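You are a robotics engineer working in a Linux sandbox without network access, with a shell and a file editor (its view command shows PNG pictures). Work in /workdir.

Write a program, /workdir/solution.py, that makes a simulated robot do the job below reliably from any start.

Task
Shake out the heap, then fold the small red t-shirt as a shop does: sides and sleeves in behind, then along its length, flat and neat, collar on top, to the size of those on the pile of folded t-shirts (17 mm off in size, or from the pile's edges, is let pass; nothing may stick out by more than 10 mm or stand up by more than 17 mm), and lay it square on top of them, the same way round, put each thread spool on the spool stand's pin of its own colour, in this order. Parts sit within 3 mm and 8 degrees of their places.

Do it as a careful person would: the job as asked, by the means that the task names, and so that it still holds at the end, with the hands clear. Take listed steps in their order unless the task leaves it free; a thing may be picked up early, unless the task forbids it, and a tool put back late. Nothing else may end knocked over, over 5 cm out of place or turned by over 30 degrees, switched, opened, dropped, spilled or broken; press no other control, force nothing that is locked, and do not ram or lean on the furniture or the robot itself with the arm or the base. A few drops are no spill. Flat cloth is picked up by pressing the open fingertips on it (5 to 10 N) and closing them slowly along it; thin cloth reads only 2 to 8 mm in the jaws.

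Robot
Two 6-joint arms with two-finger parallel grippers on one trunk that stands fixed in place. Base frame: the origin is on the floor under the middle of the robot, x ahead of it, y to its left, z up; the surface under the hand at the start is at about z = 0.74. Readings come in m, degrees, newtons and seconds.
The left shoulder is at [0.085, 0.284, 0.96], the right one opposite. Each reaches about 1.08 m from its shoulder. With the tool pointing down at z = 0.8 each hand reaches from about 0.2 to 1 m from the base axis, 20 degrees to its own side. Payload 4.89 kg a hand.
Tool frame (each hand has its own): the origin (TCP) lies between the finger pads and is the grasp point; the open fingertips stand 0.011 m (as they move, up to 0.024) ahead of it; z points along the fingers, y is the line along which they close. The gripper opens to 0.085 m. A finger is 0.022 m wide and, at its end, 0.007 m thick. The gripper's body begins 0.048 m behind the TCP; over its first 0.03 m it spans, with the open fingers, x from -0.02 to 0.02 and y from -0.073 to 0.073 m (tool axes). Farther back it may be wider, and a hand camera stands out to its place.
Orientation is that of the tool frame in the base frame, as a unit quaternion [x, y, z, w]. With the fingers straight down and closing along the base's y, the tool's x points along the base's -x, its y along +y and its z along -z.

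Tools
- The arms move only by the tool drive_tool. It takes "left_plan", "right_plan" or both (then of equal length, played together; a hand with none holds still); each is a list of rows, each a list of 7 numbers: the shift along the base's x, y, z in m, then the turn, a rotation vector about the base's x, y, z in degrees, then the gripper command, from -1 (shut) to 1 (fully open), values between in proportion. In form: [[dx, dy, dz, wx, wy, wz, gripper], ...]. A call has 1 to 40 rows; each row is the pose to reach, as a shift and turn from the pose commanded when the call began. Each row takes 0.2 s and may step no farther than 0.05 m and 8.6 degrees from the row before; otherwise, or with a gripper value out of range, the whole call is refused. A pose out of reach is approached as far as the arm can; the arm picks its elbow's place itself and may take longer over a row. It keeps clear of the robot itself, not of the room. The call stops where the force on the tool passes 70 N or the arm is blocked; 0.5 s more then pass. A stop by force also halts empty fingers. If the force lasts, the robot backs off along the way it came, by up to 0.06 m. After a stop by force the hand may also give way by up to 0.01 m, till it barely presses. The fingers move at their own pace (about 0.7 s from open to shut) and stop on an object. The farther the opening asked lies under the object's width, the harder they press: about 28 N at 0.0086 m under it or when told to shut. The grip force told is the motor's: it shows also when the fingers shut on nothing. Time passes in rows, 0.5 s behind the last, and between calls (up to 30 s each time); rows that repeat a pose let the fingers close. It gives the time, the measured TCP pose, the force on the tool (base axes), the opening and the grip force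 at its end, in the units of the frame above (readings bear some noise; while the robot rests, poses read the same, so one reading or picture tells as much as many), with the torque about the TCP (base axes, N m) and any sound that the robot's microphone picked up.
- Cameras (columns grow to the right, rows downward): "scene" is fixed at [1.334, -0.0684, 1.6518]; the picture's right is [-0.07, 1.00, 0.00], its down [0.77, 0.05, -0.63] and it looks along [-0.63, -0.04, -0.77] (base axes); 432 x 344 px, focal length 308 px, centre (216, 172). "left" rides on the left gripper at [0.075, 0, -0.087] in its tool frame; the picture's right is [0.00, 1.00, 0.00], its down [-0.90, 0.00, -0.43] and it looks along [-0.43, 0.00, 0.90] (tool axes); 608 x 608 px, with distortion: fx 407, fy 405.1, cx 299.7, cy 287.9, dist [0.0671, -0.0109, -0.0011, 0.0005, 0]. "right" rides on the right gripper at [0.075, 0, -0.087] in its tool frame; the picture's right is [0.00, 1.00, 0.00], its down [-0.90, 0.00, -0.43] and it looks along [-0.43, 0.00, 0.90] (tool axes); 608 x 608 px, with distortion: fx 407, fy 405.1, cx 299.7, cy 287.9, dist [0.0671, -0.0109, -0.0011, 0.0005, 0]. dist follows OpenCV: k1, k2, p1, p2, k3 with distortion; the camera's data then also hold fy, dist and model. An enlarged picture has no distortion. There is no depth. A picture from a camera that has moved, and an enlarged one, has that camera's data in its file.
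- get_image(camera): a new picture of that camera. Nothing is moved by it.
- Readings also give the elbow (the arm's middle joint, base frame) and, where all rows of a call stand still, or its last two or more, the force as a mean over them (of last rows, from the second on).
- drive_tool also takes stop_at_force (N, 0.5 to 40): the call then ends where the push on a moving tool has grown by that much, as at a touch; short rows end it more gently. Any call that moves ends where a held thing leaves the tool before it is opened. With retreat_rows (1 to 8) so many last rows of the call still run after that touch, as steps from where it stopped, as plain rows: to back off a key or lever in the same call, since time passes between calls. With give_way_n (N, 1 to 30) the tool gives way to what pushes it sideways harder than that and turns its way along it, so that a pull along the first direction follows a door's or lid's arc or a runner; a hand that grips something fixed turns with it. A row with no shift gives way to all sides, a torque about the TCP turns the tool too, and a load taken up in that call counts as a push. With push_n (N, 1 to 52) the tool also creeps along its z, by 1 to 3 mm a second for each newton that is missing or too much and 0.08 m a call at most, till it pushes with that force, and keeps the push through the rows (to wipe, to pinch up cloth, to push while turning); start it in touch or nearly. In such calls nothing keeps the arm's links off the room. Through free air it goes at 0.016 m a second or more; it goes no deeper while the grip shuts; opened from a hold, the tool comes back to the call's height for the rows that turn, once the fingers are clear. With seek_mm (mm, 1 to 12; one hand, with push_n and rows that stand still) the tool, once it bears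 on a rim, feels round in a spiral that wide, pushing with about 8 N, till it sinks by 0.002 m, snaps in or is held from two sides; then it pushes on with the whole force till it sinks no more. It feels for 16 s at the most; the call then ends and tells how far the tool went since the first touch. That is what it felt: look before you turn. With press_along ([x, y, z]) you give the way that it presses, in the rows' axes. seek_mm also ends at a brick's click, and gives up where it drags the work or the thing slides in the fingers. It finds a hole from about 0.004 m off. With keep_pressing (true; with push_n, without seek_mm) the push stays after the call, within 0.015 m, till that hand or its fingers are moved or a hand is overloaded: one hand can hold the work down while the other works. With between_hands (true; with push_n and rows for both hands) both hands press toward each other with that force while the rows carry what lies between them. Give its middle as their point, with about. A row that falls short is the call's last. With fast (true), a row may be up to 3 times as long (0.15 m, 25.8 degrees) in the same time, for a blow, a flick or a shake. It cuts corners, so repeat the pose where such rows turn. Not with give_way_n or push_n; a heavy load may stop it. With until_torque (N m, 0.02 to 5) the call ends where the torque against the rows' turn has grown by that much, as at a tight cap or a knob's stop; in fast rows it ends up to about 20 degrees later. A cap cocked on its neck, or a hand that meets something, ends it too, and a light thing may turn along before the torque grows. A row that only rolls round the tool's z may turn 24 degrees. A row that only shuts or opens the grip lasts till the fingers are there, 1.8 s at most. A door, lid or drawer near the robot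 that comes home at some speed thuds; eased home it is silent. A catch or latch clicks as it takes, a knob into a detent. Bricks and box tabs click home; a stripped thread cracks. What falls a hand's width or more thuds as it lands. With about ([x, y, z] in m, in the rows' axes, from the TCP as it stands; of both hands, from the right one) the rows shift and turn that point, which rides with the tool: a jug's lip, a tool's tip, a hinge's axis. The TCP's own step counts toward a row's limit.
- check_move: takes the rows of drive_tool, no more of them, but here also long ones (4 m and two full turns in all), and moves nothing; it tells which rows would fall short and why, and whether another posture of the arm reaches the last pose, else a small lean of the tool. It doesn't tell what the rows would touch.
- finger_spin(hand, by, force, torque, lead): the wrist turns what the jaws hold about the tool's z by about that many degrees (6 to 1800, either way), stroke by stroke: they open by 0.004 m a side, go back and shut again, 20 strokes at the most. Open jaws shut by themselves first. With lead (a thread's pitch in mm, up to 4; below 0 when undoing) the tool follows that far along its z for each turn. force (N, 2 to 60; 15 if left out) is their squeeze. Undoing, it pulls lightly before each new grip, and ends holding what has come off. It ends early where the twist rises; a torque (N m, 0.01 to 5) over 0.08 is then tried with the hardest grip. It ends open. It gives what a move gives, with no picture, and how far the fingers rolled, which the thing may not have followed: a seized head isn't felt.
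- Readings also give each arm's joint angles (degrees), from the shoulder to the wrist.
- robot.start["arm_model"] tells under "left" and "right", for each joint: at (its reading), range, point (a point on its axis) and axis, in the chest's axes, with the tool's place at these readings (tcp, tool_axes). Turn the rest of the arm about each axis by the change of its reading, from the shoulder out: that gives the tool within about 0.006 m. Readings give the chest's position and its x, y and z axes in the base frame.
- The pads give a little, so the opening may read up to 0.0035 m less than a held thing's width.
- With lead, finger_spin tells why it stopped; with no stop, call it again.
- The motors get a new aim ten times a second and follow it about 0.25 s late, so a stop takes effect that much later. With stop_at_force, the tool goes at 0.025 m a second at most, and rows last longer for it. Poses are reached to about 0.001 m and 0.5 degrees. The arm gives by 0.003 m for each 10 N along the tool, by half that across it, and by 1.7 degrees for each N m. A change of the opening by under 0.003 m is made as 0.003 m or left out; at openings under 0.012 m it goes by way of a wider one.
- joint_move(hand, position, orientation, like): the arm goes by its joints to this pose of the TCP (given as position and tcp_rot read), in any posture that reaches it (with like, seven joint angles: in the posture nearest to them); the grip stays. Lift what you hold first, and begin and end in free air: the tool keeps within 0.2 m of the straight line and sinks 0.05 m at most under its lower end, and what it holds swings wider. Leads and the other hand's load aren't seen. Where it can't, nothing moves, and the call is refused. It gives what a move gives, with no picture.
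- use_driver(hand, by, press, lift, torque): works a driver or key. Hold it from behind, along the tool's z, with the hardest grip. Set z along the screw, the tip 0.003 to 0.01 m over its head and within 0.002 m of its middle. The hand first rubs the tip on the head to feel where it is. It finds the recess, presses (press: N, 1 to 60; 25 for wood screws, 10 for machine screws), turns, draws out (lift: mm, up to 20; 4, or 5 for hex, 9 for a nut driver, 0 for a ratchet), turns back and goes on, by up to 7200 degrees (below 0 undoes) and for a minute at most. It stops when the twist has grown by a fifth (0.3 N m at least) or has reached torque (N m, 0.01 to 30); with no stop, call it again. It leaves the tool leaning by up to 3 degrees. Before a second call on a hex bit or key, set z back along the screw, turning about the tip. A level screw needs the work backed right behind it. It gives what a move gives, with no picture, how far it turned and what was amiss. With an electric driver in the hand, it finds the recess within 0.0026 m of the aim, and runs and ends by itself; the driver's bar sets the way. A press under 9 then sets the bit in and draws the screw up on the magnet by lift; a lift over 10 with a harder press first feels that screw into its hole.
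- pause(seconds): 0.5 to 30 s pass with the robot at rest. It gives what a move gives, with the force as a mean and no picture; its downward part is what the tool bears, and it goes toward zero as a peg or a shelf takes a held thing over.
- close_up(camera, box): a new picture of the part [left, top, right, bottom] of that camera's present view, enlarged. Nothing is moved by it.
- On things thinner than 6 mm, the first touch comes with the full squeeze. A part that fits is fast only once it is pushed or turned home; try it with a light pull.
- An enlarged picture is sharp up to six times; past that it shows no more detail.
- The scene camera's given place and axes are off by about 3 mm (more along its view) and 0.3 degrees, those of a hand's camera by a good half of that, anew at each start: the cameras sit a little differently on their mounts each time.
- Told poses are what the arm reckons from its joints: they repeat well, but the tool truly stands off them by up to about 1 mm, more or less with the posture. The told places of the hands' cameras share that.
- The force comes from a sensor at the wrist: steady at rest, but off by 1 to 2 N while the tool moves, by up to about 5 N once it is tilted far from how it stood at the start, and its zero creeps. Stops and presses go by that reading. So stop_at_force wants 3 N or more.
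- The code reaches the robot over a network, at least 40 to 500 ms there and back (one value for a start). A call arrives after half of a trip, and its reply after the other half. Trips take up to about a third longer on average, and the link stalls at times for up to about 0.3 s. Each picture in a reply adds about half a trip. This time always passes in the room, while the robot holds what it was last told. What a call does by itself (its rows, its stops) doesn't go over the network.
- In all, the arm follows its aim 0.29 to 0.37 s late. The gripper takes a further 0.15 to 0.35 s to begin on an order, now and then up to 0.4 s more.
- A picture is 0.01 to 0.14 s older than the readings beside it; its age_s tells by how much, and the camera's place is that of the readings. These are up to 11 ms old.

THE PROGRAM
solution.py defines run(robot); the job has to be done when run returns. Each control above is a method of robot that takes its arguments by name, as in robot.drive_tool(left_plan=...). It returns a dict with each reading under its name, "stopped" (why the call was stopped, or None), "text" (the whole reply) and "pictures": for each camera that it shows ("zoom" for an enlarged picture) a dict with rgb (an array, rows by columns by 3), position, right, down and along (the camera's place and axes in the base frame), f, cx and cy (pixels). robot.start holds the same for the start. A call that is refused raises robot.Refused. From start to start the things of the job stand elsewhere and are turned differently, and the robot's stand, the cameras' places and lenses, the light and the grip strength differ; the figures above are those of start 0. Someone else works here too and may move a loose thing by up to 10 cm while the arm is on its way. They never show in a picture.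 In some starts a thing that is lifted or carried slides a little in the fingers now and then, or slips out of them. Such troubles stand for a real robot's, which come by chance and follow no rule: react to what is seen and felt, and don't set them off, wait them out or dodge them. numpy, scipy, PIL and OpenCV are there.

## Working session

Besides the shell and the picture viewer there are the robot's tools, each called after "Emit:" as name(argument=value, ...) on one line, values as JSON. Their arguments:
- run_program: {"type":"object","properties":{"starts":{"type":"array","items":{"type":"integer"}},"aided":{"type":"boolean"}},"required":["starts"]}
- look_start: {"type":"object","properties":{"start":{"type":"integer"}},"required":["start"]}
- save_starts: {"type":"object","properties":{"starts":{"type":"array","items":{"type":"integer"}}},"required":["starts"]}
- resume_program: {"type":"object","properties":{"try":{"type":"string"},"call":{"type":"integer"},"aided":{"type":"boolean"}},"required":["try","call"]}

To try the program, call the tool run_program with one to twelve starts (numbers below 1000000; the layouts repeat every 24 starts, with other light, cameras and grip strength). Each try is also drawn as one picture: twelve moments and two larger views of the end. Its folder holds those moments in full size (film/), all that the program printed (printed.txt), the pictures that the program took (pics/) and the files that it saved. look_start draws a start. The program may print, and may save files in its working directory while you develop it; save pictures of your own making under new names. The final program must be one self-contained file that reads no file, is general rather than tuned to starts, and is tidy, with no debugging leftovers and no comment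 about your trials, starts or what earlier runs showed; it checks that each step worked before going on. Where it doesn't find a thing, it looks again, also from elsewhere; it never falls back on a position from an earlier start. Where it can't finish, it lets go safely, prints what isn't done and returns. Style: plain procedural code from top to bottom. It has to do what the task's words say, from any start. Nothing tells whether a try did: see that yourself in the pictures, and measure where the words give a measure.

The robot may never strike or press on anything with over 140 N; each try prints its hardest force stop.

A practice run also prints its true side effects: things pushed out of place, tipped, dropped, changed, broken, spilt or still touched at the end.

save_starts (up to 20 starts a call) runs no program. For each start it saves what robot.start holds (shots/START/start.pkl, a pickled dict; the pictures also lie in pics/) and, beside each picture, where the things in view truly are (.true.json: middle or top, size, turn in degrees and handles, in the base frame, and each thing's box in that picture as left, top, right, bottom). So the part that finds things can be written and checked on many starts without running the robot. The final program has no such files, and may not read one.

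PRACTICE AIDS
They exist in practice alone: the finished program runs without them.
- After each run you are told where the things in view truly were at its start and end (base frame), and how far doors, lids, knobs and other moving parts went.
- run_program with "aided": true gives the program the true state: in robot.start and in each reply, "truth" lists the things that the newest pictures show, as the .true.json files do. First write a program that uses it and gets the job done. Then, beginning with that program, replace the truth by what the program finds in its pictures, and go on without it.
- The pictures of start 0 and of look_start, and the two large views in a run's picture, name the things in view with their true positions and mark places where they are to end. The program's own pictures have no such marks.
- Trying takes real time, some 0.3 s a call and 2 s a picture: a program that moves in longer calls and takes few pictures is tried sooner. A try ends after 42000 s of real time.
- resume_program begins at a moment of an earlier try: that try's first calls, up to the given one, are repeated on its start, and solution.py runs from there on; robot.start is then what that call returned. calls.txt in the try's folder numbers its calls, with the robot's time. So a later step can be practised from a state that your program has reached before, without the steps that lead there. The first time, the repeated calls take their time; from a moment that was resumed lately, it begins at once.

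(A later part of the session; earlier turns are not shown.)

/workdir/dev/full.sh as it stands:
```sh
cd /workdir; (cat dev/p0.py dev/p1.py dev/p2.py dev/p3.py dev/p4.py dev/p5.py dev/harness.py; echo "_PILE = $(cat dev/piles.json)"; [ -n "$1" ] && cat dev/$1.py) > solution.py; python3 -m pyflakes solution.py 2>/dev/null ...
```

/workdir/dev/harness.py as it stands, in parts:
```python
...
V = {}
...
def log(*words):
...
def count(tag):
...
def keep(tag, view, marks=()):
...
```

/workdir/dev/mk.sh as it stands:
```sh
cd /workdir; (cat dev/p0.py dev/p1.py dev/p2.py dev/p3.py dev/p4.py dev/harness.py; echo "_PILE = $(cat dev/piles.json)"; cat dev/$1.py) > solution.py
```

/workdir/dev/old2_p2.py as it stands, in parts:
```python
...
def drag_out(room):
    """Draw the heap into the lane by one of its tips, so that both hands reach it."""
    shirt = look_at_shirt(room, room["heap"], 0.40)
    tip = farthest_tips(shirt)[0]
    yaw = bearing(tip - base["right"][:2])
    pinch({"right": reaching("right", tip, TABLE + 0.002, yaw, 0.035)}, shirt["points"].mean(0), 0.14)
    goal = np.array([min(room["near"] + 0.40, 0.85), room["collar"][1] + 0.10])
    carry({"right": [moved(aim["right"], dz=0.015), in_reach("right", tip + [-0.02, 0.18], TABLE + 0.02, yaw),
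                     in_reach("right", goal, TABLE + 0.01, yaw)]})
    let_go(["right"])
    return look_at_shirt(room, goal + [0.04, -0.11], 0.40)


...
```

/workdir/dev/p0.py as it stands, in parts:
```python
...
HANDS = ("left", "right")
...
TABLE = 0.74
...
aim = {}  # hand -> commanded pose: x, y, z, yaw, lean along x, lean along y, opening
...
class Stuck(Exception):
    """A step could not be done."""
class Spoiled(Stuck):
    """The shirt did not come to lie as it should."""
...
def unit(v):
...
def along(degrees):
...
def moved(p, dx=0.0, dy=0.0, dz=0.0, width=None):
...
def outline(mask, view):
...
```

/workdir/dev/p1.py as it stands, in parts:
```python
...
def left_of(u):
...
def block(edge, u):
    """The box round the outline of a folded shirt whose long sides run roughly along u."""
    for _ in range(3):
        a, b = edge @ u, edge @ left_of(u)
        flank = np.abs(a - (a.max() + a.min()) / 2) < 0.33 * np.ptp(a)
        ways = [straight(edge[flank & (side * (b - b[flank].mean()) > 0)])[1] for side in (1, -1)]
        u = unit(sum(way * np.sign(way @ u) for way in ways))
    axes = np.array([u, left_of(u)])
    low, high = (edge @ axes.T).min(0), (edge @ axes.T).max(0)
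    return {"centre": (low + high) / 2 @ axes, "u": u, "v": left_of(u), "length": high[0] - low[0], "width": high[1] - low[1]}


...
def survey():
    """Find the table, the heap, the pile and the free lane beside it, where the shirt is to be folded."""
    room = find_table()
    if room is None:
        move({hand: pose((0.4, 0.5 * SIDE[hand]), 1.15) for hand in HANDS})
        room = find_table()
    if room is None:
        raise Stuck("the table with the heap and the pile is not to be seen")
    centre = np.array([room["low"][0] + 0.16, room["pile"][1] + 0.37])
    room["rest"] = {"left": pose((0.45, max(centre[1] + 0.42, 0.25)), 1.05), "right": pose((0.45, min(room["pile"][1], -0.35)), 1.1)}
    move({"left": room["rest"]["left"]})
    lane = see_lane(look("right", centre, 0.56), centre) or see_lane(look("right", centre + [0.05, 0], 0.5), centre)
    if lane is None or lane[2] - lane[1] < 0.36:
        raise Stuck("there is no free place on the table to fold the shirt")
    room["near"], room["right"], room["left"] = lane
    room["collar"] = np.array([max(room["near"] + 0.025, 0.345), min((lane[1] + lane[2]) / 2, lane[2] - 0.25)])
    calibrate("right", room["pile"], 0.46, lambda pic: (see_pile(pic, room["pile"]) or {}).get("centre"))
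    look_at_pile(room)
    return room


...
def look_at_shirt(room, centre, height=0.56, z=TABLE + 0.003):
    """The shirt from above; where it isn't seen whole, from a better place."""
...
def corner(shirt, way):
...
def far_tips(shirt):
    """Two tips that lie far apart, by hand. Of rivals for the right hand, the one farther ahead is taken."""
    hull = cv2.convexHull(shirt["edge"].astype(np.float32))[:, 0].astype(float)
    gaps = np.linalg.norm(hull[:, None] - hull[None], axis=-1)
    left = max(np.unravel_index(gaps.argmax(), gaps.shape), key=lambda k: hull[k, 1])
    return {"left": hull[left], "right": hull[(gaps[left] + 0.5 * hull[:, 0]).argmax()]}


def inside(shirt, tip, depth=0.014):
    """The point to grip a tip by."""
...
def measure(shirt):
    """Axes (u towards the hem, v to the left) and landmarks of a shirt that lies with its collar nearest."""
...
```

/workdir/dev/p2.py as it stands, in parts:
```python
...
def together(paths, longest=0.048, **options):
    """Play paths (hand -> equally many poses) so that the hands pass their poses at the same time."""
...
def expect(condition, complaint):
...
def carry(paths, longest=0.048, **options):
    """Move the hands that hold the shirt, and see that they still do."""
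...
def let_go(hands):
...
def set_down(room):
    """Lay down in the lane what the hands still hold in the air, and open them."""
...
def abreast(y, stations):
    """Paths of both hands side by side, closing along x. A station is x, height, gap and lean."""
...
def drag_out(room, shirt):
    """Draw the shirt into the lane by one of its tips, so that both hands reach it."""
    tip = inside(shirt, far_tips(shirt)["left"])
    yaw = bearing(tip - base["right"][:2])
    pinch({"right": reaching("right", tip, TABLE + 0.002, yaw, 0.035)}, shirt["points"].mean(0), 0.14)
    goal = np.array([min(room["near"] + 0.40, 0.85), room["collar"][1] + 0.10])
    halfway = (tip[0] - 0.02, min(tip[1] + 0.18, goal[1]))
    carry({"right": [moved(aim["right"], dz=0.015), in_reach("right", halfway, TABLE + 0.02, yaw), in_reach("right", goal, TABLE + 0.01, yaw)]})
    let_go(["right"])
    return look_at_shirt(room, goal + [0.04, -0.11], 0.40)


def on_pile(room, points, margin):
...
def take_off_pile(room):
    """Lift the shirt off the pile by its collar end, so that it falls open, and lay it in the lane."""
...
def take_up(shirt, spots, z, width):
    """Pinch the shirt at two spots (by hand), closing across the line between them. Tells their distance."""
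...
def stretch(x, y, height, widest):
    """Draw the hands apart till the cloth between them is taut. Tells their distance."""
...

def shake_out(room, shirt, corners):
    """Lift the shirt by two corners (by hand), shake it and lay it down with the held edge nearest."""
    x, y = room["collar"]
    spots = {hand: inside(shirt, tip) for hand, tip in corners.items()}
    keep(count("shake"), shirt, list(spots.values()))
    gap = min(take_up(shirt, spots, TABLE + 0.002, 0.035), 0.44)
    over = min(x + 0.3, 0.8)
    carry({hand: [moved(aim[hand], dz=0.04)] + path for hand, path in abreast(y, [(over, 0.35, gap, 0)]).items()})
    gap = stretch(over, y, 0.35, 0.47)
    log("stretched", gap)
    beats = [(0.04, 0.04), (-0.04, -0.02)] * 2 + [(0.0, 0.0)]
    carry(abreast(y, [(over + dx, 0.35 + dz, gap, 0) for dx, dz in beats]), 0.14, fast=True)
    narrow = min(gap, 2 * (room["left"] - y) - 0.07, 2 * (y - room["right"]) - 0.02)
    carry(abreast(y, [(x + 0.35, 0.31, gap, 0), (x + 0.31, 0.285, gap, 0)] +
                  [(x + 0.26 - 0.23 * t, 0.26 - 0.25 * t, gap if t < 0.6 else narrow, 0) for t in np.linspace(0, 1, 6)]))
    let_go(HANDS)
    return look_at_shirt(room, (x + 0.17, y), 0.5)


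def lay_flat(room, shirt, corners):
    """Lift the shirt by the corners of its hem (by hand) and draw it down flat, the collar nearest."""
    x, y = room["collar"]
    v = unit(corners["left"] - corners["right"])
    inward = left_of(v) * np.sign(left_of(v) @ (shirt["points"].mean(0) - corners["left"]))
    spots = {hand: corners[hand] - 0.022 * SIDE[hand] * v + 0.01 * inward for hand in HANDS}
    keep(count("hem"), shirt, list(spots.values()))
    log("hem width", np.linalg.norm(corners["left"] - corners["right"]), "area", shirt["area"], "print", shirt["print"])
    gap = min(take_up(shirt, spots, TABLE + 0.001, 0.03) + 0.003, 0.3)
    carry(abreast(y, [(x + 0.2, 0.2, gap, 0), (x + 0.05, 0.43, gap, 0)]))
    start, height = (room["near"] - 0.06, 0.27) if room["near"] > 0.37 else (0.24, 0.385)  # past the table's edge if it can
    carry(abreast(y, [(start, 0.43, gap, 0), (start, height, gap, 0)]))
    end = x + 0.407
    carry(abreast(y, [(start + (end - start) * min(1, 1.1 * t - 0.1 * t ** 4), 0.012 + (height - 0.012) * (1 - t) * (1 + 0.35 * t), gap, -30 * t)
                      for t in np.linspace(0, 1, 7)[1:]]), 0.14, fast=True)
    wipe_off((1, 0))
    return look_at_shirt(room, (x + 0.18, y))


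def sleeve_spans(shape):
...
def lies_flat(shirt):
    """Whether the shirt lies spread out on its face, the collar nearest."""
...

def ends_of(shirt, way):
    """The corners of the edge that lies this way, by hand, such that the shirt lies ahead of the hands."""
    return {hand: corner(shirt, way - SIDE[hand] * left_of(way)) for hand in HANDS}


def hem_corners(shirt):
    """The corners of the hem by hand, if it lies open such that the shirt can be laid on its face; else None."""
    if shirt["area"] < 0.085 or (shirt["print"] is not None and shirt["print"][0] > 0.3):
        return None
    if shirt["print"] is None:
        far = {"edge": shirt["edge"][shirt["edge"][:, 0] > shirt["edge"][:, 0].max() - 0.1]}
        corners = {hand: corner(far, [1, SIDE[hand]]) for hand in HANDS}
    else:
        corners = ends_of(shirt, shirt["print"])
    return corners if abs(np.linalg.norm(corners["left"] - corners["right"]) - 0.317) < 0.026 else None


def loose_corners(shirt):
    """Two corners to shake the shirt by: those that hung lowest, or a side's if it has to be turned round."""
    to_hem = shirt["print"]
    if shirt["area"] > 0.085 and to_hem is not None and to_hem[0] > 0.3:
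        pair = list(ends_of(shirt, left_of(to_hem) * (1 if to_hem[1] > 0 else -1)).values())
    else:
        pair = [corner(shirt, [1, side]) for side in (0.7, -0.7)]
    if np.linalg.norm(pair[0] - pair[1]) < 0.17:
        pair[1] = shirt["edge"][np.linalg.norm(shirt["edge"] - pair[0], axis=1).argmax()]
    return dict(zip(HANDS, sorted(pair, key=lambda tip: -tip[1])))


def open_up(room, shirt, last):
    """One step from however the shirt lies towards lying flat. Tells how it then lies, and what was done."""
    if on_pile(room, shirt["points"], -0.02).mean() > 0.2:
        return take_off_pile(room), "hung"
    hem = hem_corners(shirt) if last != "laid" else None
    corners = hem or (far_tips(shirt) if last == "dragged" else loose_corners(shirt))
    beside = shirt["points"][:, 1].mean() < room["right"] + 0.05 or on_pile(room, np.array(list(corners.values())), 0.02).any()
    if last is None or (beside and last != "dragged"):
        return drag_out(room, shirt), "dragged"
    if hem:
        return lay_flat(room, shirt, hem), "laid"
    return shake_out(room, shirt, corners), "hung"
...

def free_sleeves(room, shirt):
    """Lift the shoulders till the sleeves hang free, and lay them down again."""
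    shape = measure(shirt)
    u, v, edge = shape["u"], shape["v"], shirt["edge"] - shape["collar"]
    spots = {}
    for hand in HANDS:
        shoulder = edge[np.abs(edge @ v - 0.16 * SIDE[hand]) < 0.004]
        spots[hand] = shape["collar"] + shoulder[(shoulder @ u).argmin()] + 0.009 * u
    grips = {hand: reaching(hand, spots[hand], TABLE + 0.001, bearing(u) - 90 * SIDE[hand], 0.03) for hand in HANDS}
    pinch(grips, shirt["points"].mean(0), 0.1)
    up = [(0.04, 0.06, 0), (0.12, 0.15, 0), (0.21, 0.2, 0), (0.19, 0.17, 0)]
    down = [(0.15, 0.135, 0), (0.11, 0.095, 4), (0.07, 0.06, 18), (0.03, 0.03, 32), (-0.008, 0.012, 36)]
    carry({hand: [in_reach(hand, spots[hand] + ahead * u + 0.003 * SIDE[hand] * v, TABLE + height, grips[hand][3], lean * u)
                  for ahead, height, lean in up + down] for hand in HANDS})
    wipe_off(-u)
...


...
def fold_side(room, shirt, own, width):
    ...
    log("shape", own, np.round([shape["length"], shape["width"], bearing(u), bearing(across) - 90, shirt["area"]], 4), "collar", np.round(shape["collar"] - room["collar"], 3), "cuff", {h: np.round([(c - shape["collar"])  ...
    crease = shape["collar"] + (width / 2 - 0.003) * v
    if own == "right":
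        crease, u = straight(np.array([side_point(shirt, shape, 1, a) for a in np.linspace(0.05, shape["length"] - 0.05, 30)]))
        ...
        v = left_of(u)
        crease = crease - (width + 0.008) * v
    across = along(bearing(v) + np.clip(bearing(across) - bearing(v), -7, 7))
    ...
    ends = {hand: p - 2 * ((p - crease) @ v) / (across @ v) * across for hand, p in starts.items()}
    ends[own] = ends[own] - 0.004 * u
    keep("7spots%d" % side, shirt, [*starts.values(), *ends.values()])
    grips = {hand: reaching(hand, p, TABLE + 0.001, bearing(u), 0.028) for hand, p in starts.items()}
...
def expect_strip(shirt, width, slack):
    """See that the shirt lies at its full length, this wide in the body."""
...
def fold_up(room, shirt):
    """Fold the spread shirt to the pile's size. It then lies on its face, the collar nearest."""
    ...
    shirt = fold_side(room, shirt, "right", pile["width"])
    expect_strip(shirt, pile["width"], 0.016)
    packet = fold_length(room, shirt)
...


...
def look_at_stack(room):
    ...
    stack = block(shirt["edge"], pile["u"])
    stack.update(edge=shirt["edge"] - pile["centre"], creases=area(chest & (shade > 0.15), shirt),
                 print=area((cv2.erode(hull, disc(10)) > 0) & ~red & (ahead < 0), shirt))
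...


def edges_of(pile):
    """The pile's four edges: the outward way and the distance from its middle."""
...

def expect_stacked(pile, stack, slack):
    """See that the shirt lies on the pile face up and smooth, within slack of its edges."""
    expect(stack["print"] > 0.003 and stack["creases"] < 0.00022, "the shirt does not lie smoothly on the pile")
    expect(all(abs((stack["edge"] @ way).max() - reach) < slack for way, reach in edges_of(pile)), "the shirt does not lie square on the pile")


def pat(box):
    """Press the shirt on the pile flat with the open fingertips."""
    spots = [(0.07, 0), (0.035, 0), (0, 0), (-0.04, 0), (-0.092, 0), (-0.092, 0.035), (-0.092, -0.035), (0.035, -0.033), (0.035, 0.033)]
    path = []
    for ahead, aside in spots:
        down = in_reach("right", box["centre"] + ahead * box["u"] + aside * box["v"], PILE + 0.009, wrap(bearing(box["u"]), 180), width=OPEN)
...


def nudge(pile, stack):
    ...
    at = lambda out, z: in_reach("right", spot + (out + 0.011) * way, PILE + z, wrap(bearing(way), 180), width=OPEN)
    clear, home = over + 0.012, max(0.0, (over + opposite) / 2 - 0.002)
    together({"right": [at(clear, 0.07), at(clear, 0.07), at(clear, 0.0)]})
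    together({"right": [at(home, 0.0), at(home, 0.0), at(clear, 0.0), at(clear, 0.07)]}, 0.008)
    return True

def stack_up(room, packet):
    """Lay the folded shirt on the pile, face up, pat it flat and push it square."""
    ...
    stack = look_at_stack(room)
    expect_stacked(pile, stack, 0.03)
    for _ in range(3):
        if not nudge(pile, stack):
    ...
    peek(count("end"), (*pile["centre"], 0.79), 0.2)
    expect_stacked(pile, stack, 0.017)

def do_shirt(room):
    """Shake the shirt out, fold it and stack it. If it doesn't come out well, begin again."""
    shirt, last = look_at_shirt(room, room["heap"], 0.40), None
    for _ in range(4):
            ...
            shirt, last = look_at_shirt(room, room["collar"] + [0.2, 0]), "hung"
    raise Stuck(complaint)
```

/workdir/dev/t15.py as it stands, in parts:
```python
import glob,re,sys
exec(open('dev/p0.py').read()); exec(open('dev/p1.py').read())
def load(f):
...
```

View /workdir/view/m.png

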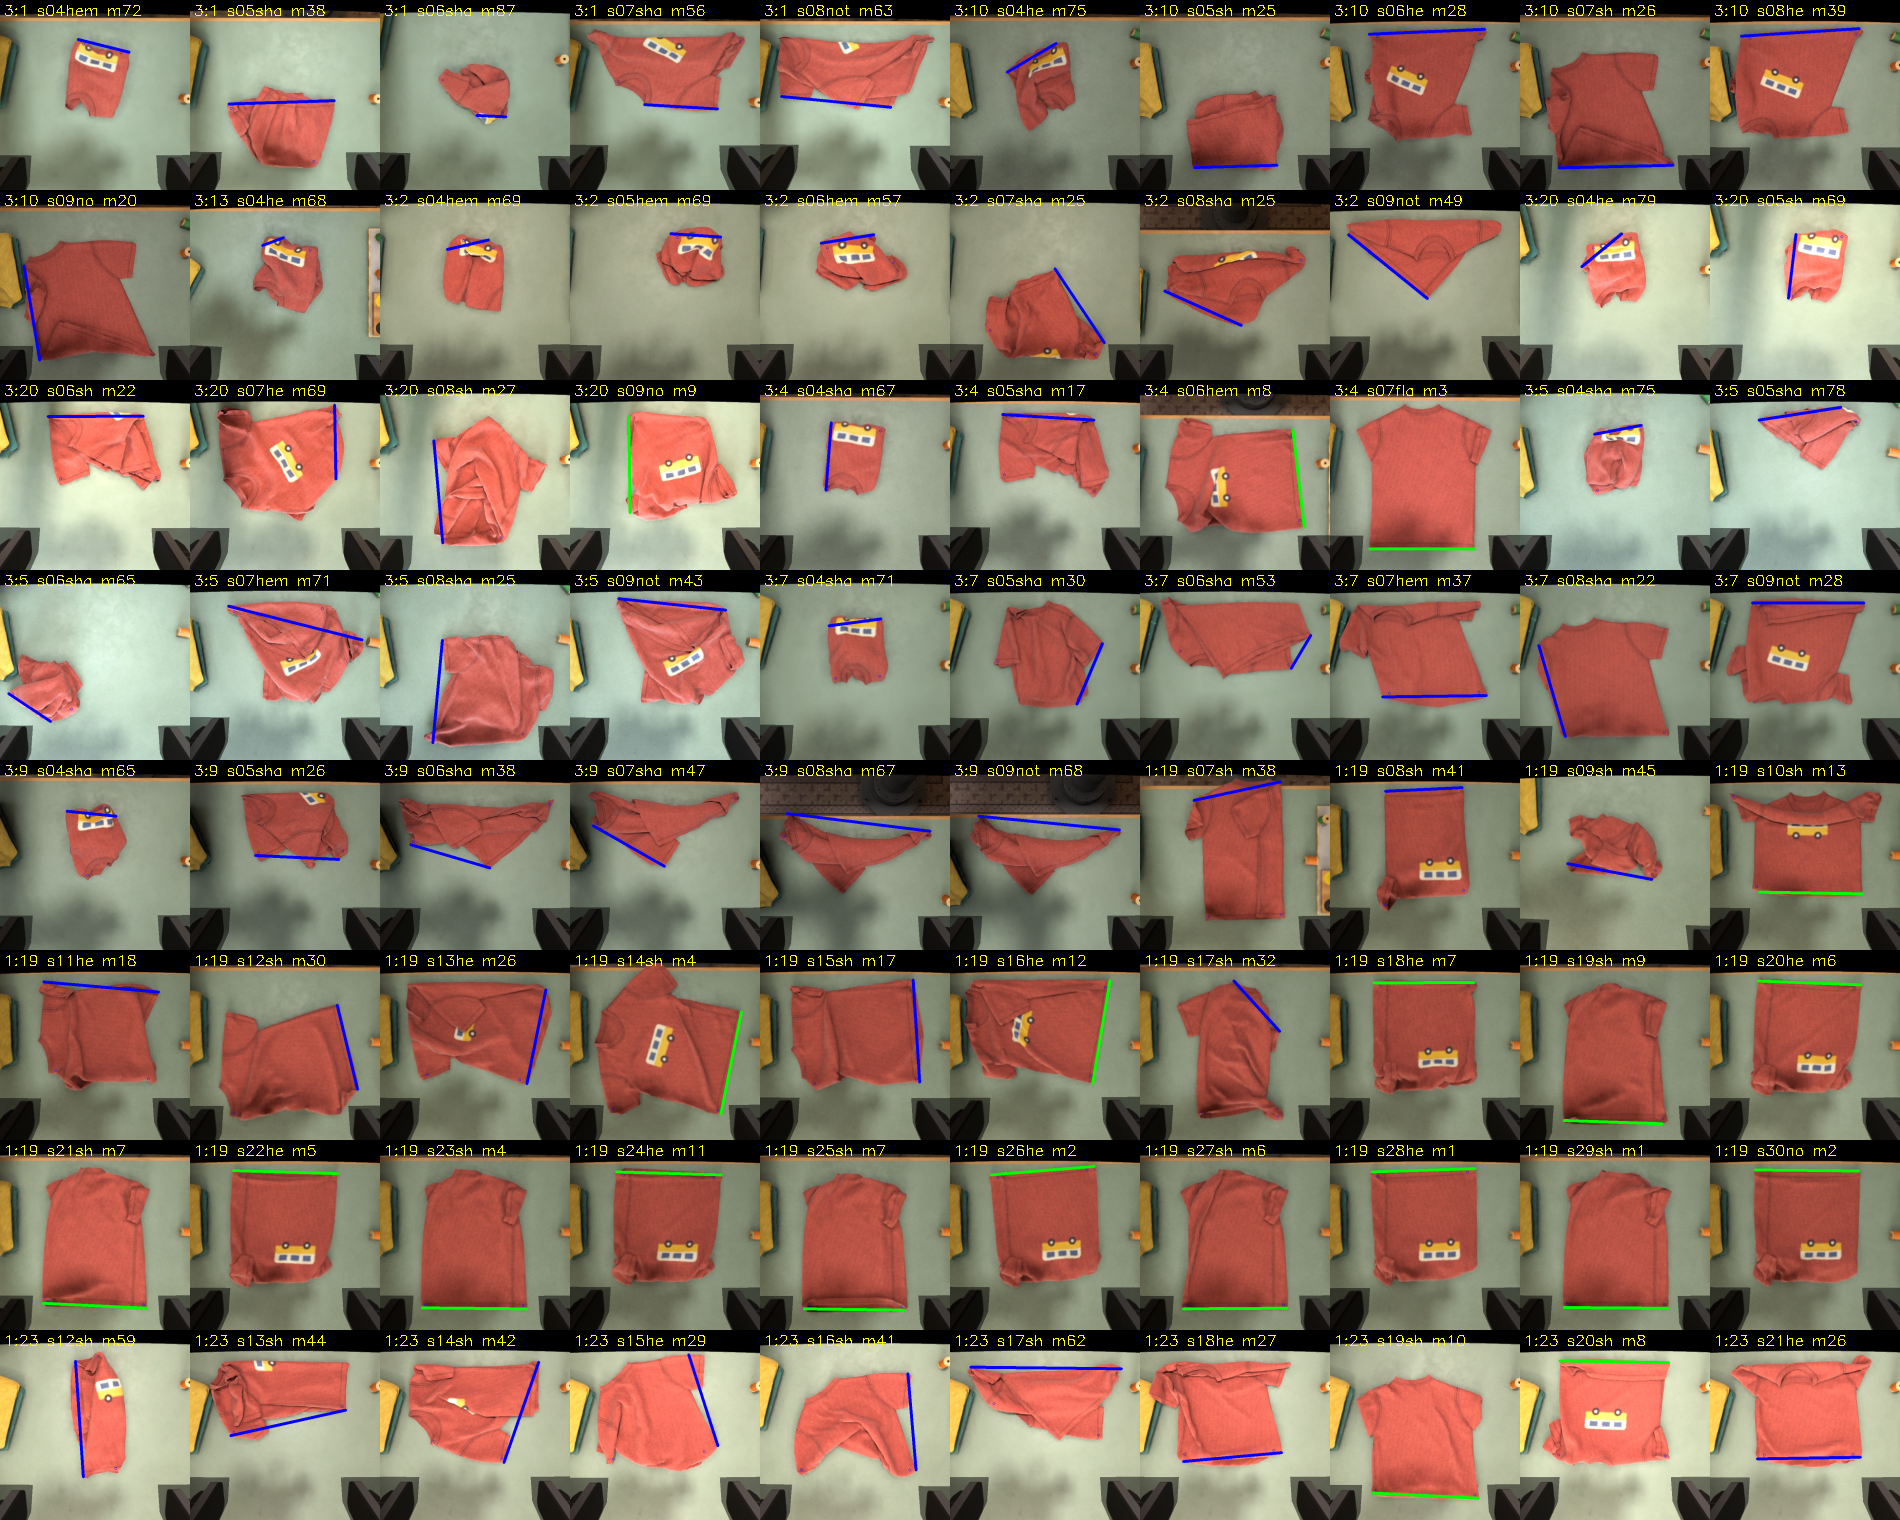

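```bash
cd /workdir; python3 - <<'E'
s=open('dev/p2.py').read()
def rep(a,b):
    global s
    assert s.count(a)==1,(s.count(a),a)
    s=s.replace(a,b)
def between(a,b,new):
    global s
    i=s.index(a); j=s.index(b,i)
    s=s[:i]+new+s[j:]

between('def shake_out(','def lay_flat(','''def shake_out(room, shirt, corners, height):
    """Lift the shirt by two corners, shake it at this height and lay it down with the held edge nearest."""
    x, y = room["collar"]
    spots = {hand: inside(shirt, tip) for hand, tip in zip(HANDS, sorted(corners, key=lambda tip: -tip[1]))}
    keep(count("shake"), shirt, list(spots.values()))
    gap = min(take_up(shirt, spots, TABLE + 0.002, 0.035), 0.44)
    over = min(x + 0.3, 0.8)
    carry({hand: [moved(aim[hand], dz=0.04)] + path for hand, path in abreast(y, [(over, height, gap, 0)]).items()})
    gap = stretch(over, y, height, 0.47)
    log("stretched", gap)
    beats = [(0.04, 0.04), (-0.04, -0.02)] * 2 + [(0.0, 0.0)]
    carry(abreast(y, [(over + dx, height + dz, gap, 0) for dx, dz in beats]), 0.14, fast=True)
    narrow = min(gap, 2 * (room["left"] - y) - 0.07, 2 * (y - room["right"]) - 0.02)
    carry(abreast(y, [(min(x + height, 0.95), height - 0.04, gap, 0), (x + 0.31, 0.285, gap, 0)] +
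                  [(x + 0.26 - 0.23 * t, 0.26 - 0.25 * t, gap if t < 0.6 else narrow, 0) for t in np.linspace(0, 1, 6)]))
    let_go(HANDS)
    return look_at_shirt(room, (x + height / 2, y), height + 0.13)


''')
between('def ends_of(','def free_sleeves(','''def ends_of(shirt, way):
    """The corners of the edge that lies this way, the left one first."""
    return [corner(shirt, way + side * left_of(way)) for side in (1, -1)]


def find_hem(shirt, slack):
    """The way to the hem, if the outline has a square end as wide as the shirt's body; else None."""
    hem = None
    for degrees in range(0, 360, 15):
        left, right = ends_of(shirt, along(degrees))
        way, edge = left_of(unit(right - left)), shirt["edge"] - (left + right) / 2
        edge = edge[edge @ way > -0.13]
        misfit = np.percentile(np.abs(np.maximum(edge @ way, np.abs(edge @ left_of(way)) - 0.16)), 90)
        if misfit < slack and shirt["area"] > 0.08 and (shirt["print"] is None or shirt["print"] @ way > 0.7):
            hem, slack = way, misfit
    return hem


def loose_corners(shirt, turn):
    """Two corners to shake the shirt by: by turns those that hung lowest, or the lowest and one that was held."""
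    lowest = corner(shirt, [1, 0])
    pairs = [[corner(shirt, [1, 0.7]), corner(shirt, [1, -0.7])], [lowest, corner(shirt, [-0.5, 1])], [lowest, corner(shirt, [-0.5, -1])]]
    pair = pairs[turn % 3]
    if np.linalg.norm(pair[0] - pair[1]) < 0.19:
        pair[1] = shirt["edge"][np.linalg.norm(shirt["edge"] - pair[0], axis=1).argmax()]
    return pair


def open_up(room, shirt, done):
    """One step from however the shirt lies towards lying flat. Tells how it then lies, and what was done."""
    if on_pile(room, shirt["points"], -0.02).mean() > 0.2:
        return take_off_pile(room), "hung"
    last, face_up = done[-1], shirt["print"] is not None
    hem = find_hem(shirt, 0.019 if done[-3:] != ["hung"] * 3 else 0.029)
    by_hem = hem is not None and last != "laid" and (-hem[0] if face_up else hem[0]) > -0.35
    if by_hem:
        corners = ends_of(shirt, hem)[::-1 if face_up else 1]
    elif last == "laid" and not face_up:  # by the sleeves, so that the hem falls free
        corners = [corner(shirt, [-0.35, side]) for side in (1, -1)]
    elif hem is not None:  # by one side, to turn it round
        corners = ends_of(shirt, left_of(hem))
    else:
        corners = far_tips(shirt) if last == "dragged" else loose_corners(shirt, len(done))
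    beside = shirt["points"][:, 1].mean() < room["right"] + 0.05 or on_pile(room, np.array(corners), 0.02).any()
    if last == "heaped" or (beside and last != "dragged"):
        return drag_out(room, shirt), "dragged"
    if by_hem:
        return lay_flat(room, shirt, dict(zip(HANDS, corners))), "laid"
    return shake_out(room, shirt, corners, 0.35 if last == "dragged" else 0.45), "hung"


def spread(room, shirt):
    """Shake the shirt out till it lies flat on its face."""
    done = ["heaped" if shirt["area"] < 0.07 else "laid"]
    for _ in range(V.get("steps", 40)):
        try:
            shirt, step = open_up(room, shirt, done)
        except Spoiled:
            log("SPOILED in spread", __import__("sys").exc_info()[1])
            set_down(room)
            shirt, step = look_at_shirt(room, room["collar"] + [0.2, 0]), "heaped"
        done.append(step)
        if lies_flat(shirt):
            log("STEPS", done)
            keep(count("flat"), shirt)
            return shirt
    log("STEPS", done)
    keep(count("notflat"), shirt)
    raise Stuck("the shirt could not be spread out")


''')
rep('tip = inside(shirt, far_tips(shirt)["left"])','tip = inside(shirt, far_tips(shirt)[0])')
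rep('''    for _ in range(3):
        shirt = free_sleeves(room, shirt)
        keep(count("freed"), shirt)
        expect(lies_flat(shirt), "the shirt does not lie flat")
        if min(sleeve_spans(measure(shirt))) > 0.222:
            break''','''    for _ in range(3):
        shirt = free_sleeves(room, shirt)
        keep(count("freed"), shirt)
        expect(lies_flat(shirt), "the shirt does not lie flat")
        shape = measure(shirt)
        if all(span > 0.222 or on_pile(room, shape["cuff"][hand], 0.025) for hand, span in zip(HANDS, sleeve_spans(shape))):
            break''')
rep('''(0.03, 0.03, 32), (-0.008, 0.012, 36)]''','''(0.03, 0.03, 32), (taut, 0.012, 36)]''')
rep('''    up = [(0.04, 0.06, 0),''','''    taut = np.clip(room["near"] + 0.002 - shape["collar"][0], -0.008, 0.002)  # the collar stays on the table
    up = [(0.04, 0.06, 0),''')
rep('''    crease = shape["collar"] + (width / 2 - 0.003) * v
''','''    crease = shape["collar"] + (width / 2 - 0.001) * v
''')
rep('crease = crease - (width + 0.008) * v','crease = crease - (width + 0.006) * v')
rep('''    ends[own] = ends[own] - 0.004 * u
''','''    ends[own] = ends[own] - 0.004 * u - side * (0.004 if own == "left" else 0.016) * v  # narrower at the hem, which is to lie hidden
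    ends[other] = ends[other] - 0.008 * u
''')
rep('''    expect_strip(shirt, pile["width"], 0.016)''','''    expect_strip(shirt, pile["width"] - 0.008, 0.016)''')
rep('''    stack.update(edge=shirt["edge"] - pile["centre"],''','''    stack.update(edge=outline(hull, shirt) - pile["centre"],''')
between('def expect_stacked(','def pat(','''def expect_stacked(pile, stack, slack):
    """See that the shirt lies on the pile face up, smooth, of its size and square, with so much more slack than is asked."""
    expect(stack["print"] > 0.003 and stack["creases"] < 0.00022, "the shirt does not lie smoothly on the pile")
    expect(abs(stack["length"] - pile["length"] - 0.005) < 0.016 + slack and abs(stack["width"] - pile["width"]) < 0.014 + slack,
           "the shirt has not the pile's size")
    overhangs = np.array([(stack["edge"] @ way).max() - reach for way, reach in edges_of(pile)])
    overhangs[0] -= 0.005  # the collar's tips lie higher, so they seem to lie farther out
    expect(-0.015 - slack < overhangs.min() and overhangs.max() < 0.01 + slack, "the shirt does not lie square on the pile")


''')
between('    clear, home = over + 0.012','    return True','''    clear, home = over + 0.012, min(0.0, (over + opposite) / 2) - 0.005
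    together({"right": [at(clear, 0.07), at(clear, 0.07), at(clear, -0.01)]})
    together({"right": [at(0.004, -0.008), at(home, -0.001), at(home, -0.001), at(clear, 0.0), at(clear, 0.03)]}, 0.008)
''')
rep('''    expect_stacked(pile, stack, 0.03)
    for _ in range(3):''','''    expect_stacked(pile, stack, 0.018)
    for _ in range(4):''')
rep('expect_stacked(pile, stack, 0.017)','expect_stacked(pile, stack, 0.0)')
between('    shirt, last = look_at_shirt(room, room["heap"], 0.40), None','    raise Stuck(complaint)','''    shirt = look_at_shirt(room, room["heap"], 0.40)
    for _ in range(V.get("attempts", 5)):
        try:
            return stack_up(room, fold_up(room, spread(room, shirt)))
        except Spoiled as why:
            log("SPOILED", why)
            complaint = str(why)
            set_down(room)
            shirt = look_at_shirt(room, room["collar"] + [0.2, 0])
''')
open('dev/p2.py','w').write(s)
s=open('dev/p1.py').read()
rep('''"""Two tips that lie far apart, by hand. Of rivals for the right hand, the one farther ahead is taken."""''','''"""Two tips that lie far apart, the left one first. Of rivals for the other, the one farther ahead is taken."""''')
rep('''return {"left": hull[left], "right": hull[(gaps[left] + 0.5 * hull[:, 0]).argmax()]}''','''return [hull[left], hull[(gaps[left] + 0.5 * hull[:, 0]).argmax()]]''')
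rep('''max(room["near"] + 0.025, 0.345)''','''max(room["near"] + (0.037 if room["near"] < 0.5 else 0.027), 0.345)''')
open('dev/p1.py','w').write(s)
E
cat dev/fake2.py | head -80; cat dev/sum.sh
```

```text
"""Dry run with the shirt's shape chosen by the step that looks at it."""
import sys,os,inspect,traceback,numpy as np,cv2
sys.path.insert(0,'/workdir/dev'); from fake import Fake
from cam import project
src=open('/workdir/solution.py').read(); os.makedirs('/tmp/fake',exist_ok=True); os.chdir('/tmp/fake')
for n in map(int,sys.argv[1:]):
    g={}; exec(compile(src,'/workdir/solution.py','exec'),g); f=Fake(n); f.pile=g['_PILE'][str(n)]
    if os.path.exists('log.txt'): os.remove('log.txt')
    R={}
    def stub():
        b=[x for x in f.truth if 'board' in x['name']][0]['centre']; lo,hi=g['_COR'][n]; px,py,pa=f.pile
        room=g['find_table'](); room.update(near=b[0]-0.225,right=lo,left=hi,rest={'left':g['pose']((0.45,0.4),1.05),'right':g['pose']((0.45,min(py,-.35)),1.1)},pile=np.array([px,py]),collar=np.array([max(b[0]-0.2,0.345),min((lo+hi)/2,hi-0.25)]))
        room['stack']=dict(centre=room['pile'],u=g['along'](pa),v=g['along'](pa+90),length=0.218,width=0.18); R.update(room); return room
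    g['survey']=stub; g['look_at_pile']=lambda room:None; g['put_spools']=lambda room:None
    old=f.get_image; S={'stack':0}
    def gi(camera):
        out=old(camera)
        if camera=='scene': return out
        st=inspect.stack(); names=[x.function for x in st]; who=names[names.index('look_at_shirt')+1]; fr=st[names.index('look_at_shirt')+1].frame
        p=out['pictures'][camera]; im=np.zeros((608,608,3),np.uint8)+np.array([150,170,150],np.uint8); c=R['collar']; z=0.743; pr=None
        H=np.array([[0.015,0],[0,0.05],[0.045,0.15],[0.105,0.245],[0.185,0.2],[0.18,0.162],[0.44,0.162]]); full=np.vstack([H,H[::-1]*[1,-1]])
        rect=lambda a,b,w:np.array([[a,-w],[a,w],[b,w],[b,-w]])
        pile=R['stack']; A=np.array([pile['u'],pile['v']])
        if who=='do_shirt' and not S['stack']: P=np.array([x for x in f.truth if 'red t-' in x['name']][0]['corners'])[:,:2]
        elif who=='drag_out': P=np.array([[0,0.02],[0.08,-0.02],[0.14,-0.24],[0,-0.2]])+[min(R['near']+0.4,0.85),c[1]+0.1]
        elif who=='shake_out': P=rect(0,0.33,0.16)+c
        elif who in('lay_flat','free_sleeves'): P=full+c
        elif who=='draw_left' or (who=='fold_side' and fr.f_locals['own']=='left'): P=np.c_[full[:,0],np.minimum(full[:,1],0.09)]+c+[0,0.12*(who=='draw_left')]
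        elif who=='fold_side' : P=rect(0,0.445,0.09)+c+[0,.12]
        elif who=='take_off_pile' and 'spot' in fr.f_locals: P=rect(0,0.42,0.1)+c
        elif who in('fold_length','stack_up'): P=rect(0,0.225,0.09)+c+[0,.12]
        else:
            S['stack']+=who=='look_at_stack'; off=np.array([0,0.04 if S['stack']<3 else [0.012,-0.011,0][S['stack']%3]]); z=0.796
            P=(rect(-.112,.112,.09)+off)@A+pile['centre']; pr=(rect(-.1,-.04,.055)+off)@A+pile['centre']
        cv2.fillPoly(im,[project(p,np.c_[P,np.full(len(P),z)]).astype(np.int32)],(190,80,70))
        if pr is not None: cv2.fillPoly(im,[project(p,np.c_[pr,np.full(4,z)]).astype(np.int32)],(230,230,220))
        p['rgb']=im; return out
    f.get_image=gi
    try: g['run'](f); print(n,'ok',f.st['time_s'],[l.strip()[:40] for l in open('log.txt') if l.startswith(('SPOILED','PUSH'))])
    except Exception: print(n); traceback.print_exc(limit=-3)
cd /workdir; for d in $(ls -d runs/$1_* | sort -t t -k3 -n); do echo "== ${d#*start} $(grep -E '^(packet|SPOILED|PUSH)' $d/log.txt | sed -E 's/ +/ /g; s/the shirt //' | cut -c1-60 | head -${2:-8} | tr '\n' '|')"; grep -E "^RESULT" $d/log.txt | sed -E 's/ +/ /g' | sed -n '1p;$p' | cut -c8-; grep "^TRUE" $d/log.txt | tail -1; done
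```

```bash
cd /workdir; cat > dev/force.py <<'E'

V.update(steps=14, attempts=2)
_stack_up = stack_up
def stack_up(room, packet):
    V["stacked"] = V.get("stacked", 0) + 1
    _stack_up(room, packet)
    log("GOOD")
    if V["stacked"] == 1:
        raise Spoiled("forced")
put_spools = lambda room: None
E
sh dev/full.sh; python3 dev/fake2.py 0 3 9 20; sh dev/full.sh force
```

```text
Done.
0 ok 399.6 ['SPOILED the shirt does not lie square on', 'PUSH [ 0.012 -0.011] -90']
Done.
3 ok 399.7 ['SPOILED the shirt does not lie square on', 'PUSH [ 0.0125 -0.0094] -90']
Done.
9 ok 205.2 ['PUSH [ 0.0136 -0.0105] 90', 'PUSH [ 0.0128 -0.0094] -90']
Done.
20 ok 431.6 ['SPOILED the shirt does not lie square on', 'SPOILED in spread the shirt lies out of ', 'PUSH [ 0.0126 -0.0097] -90']
```

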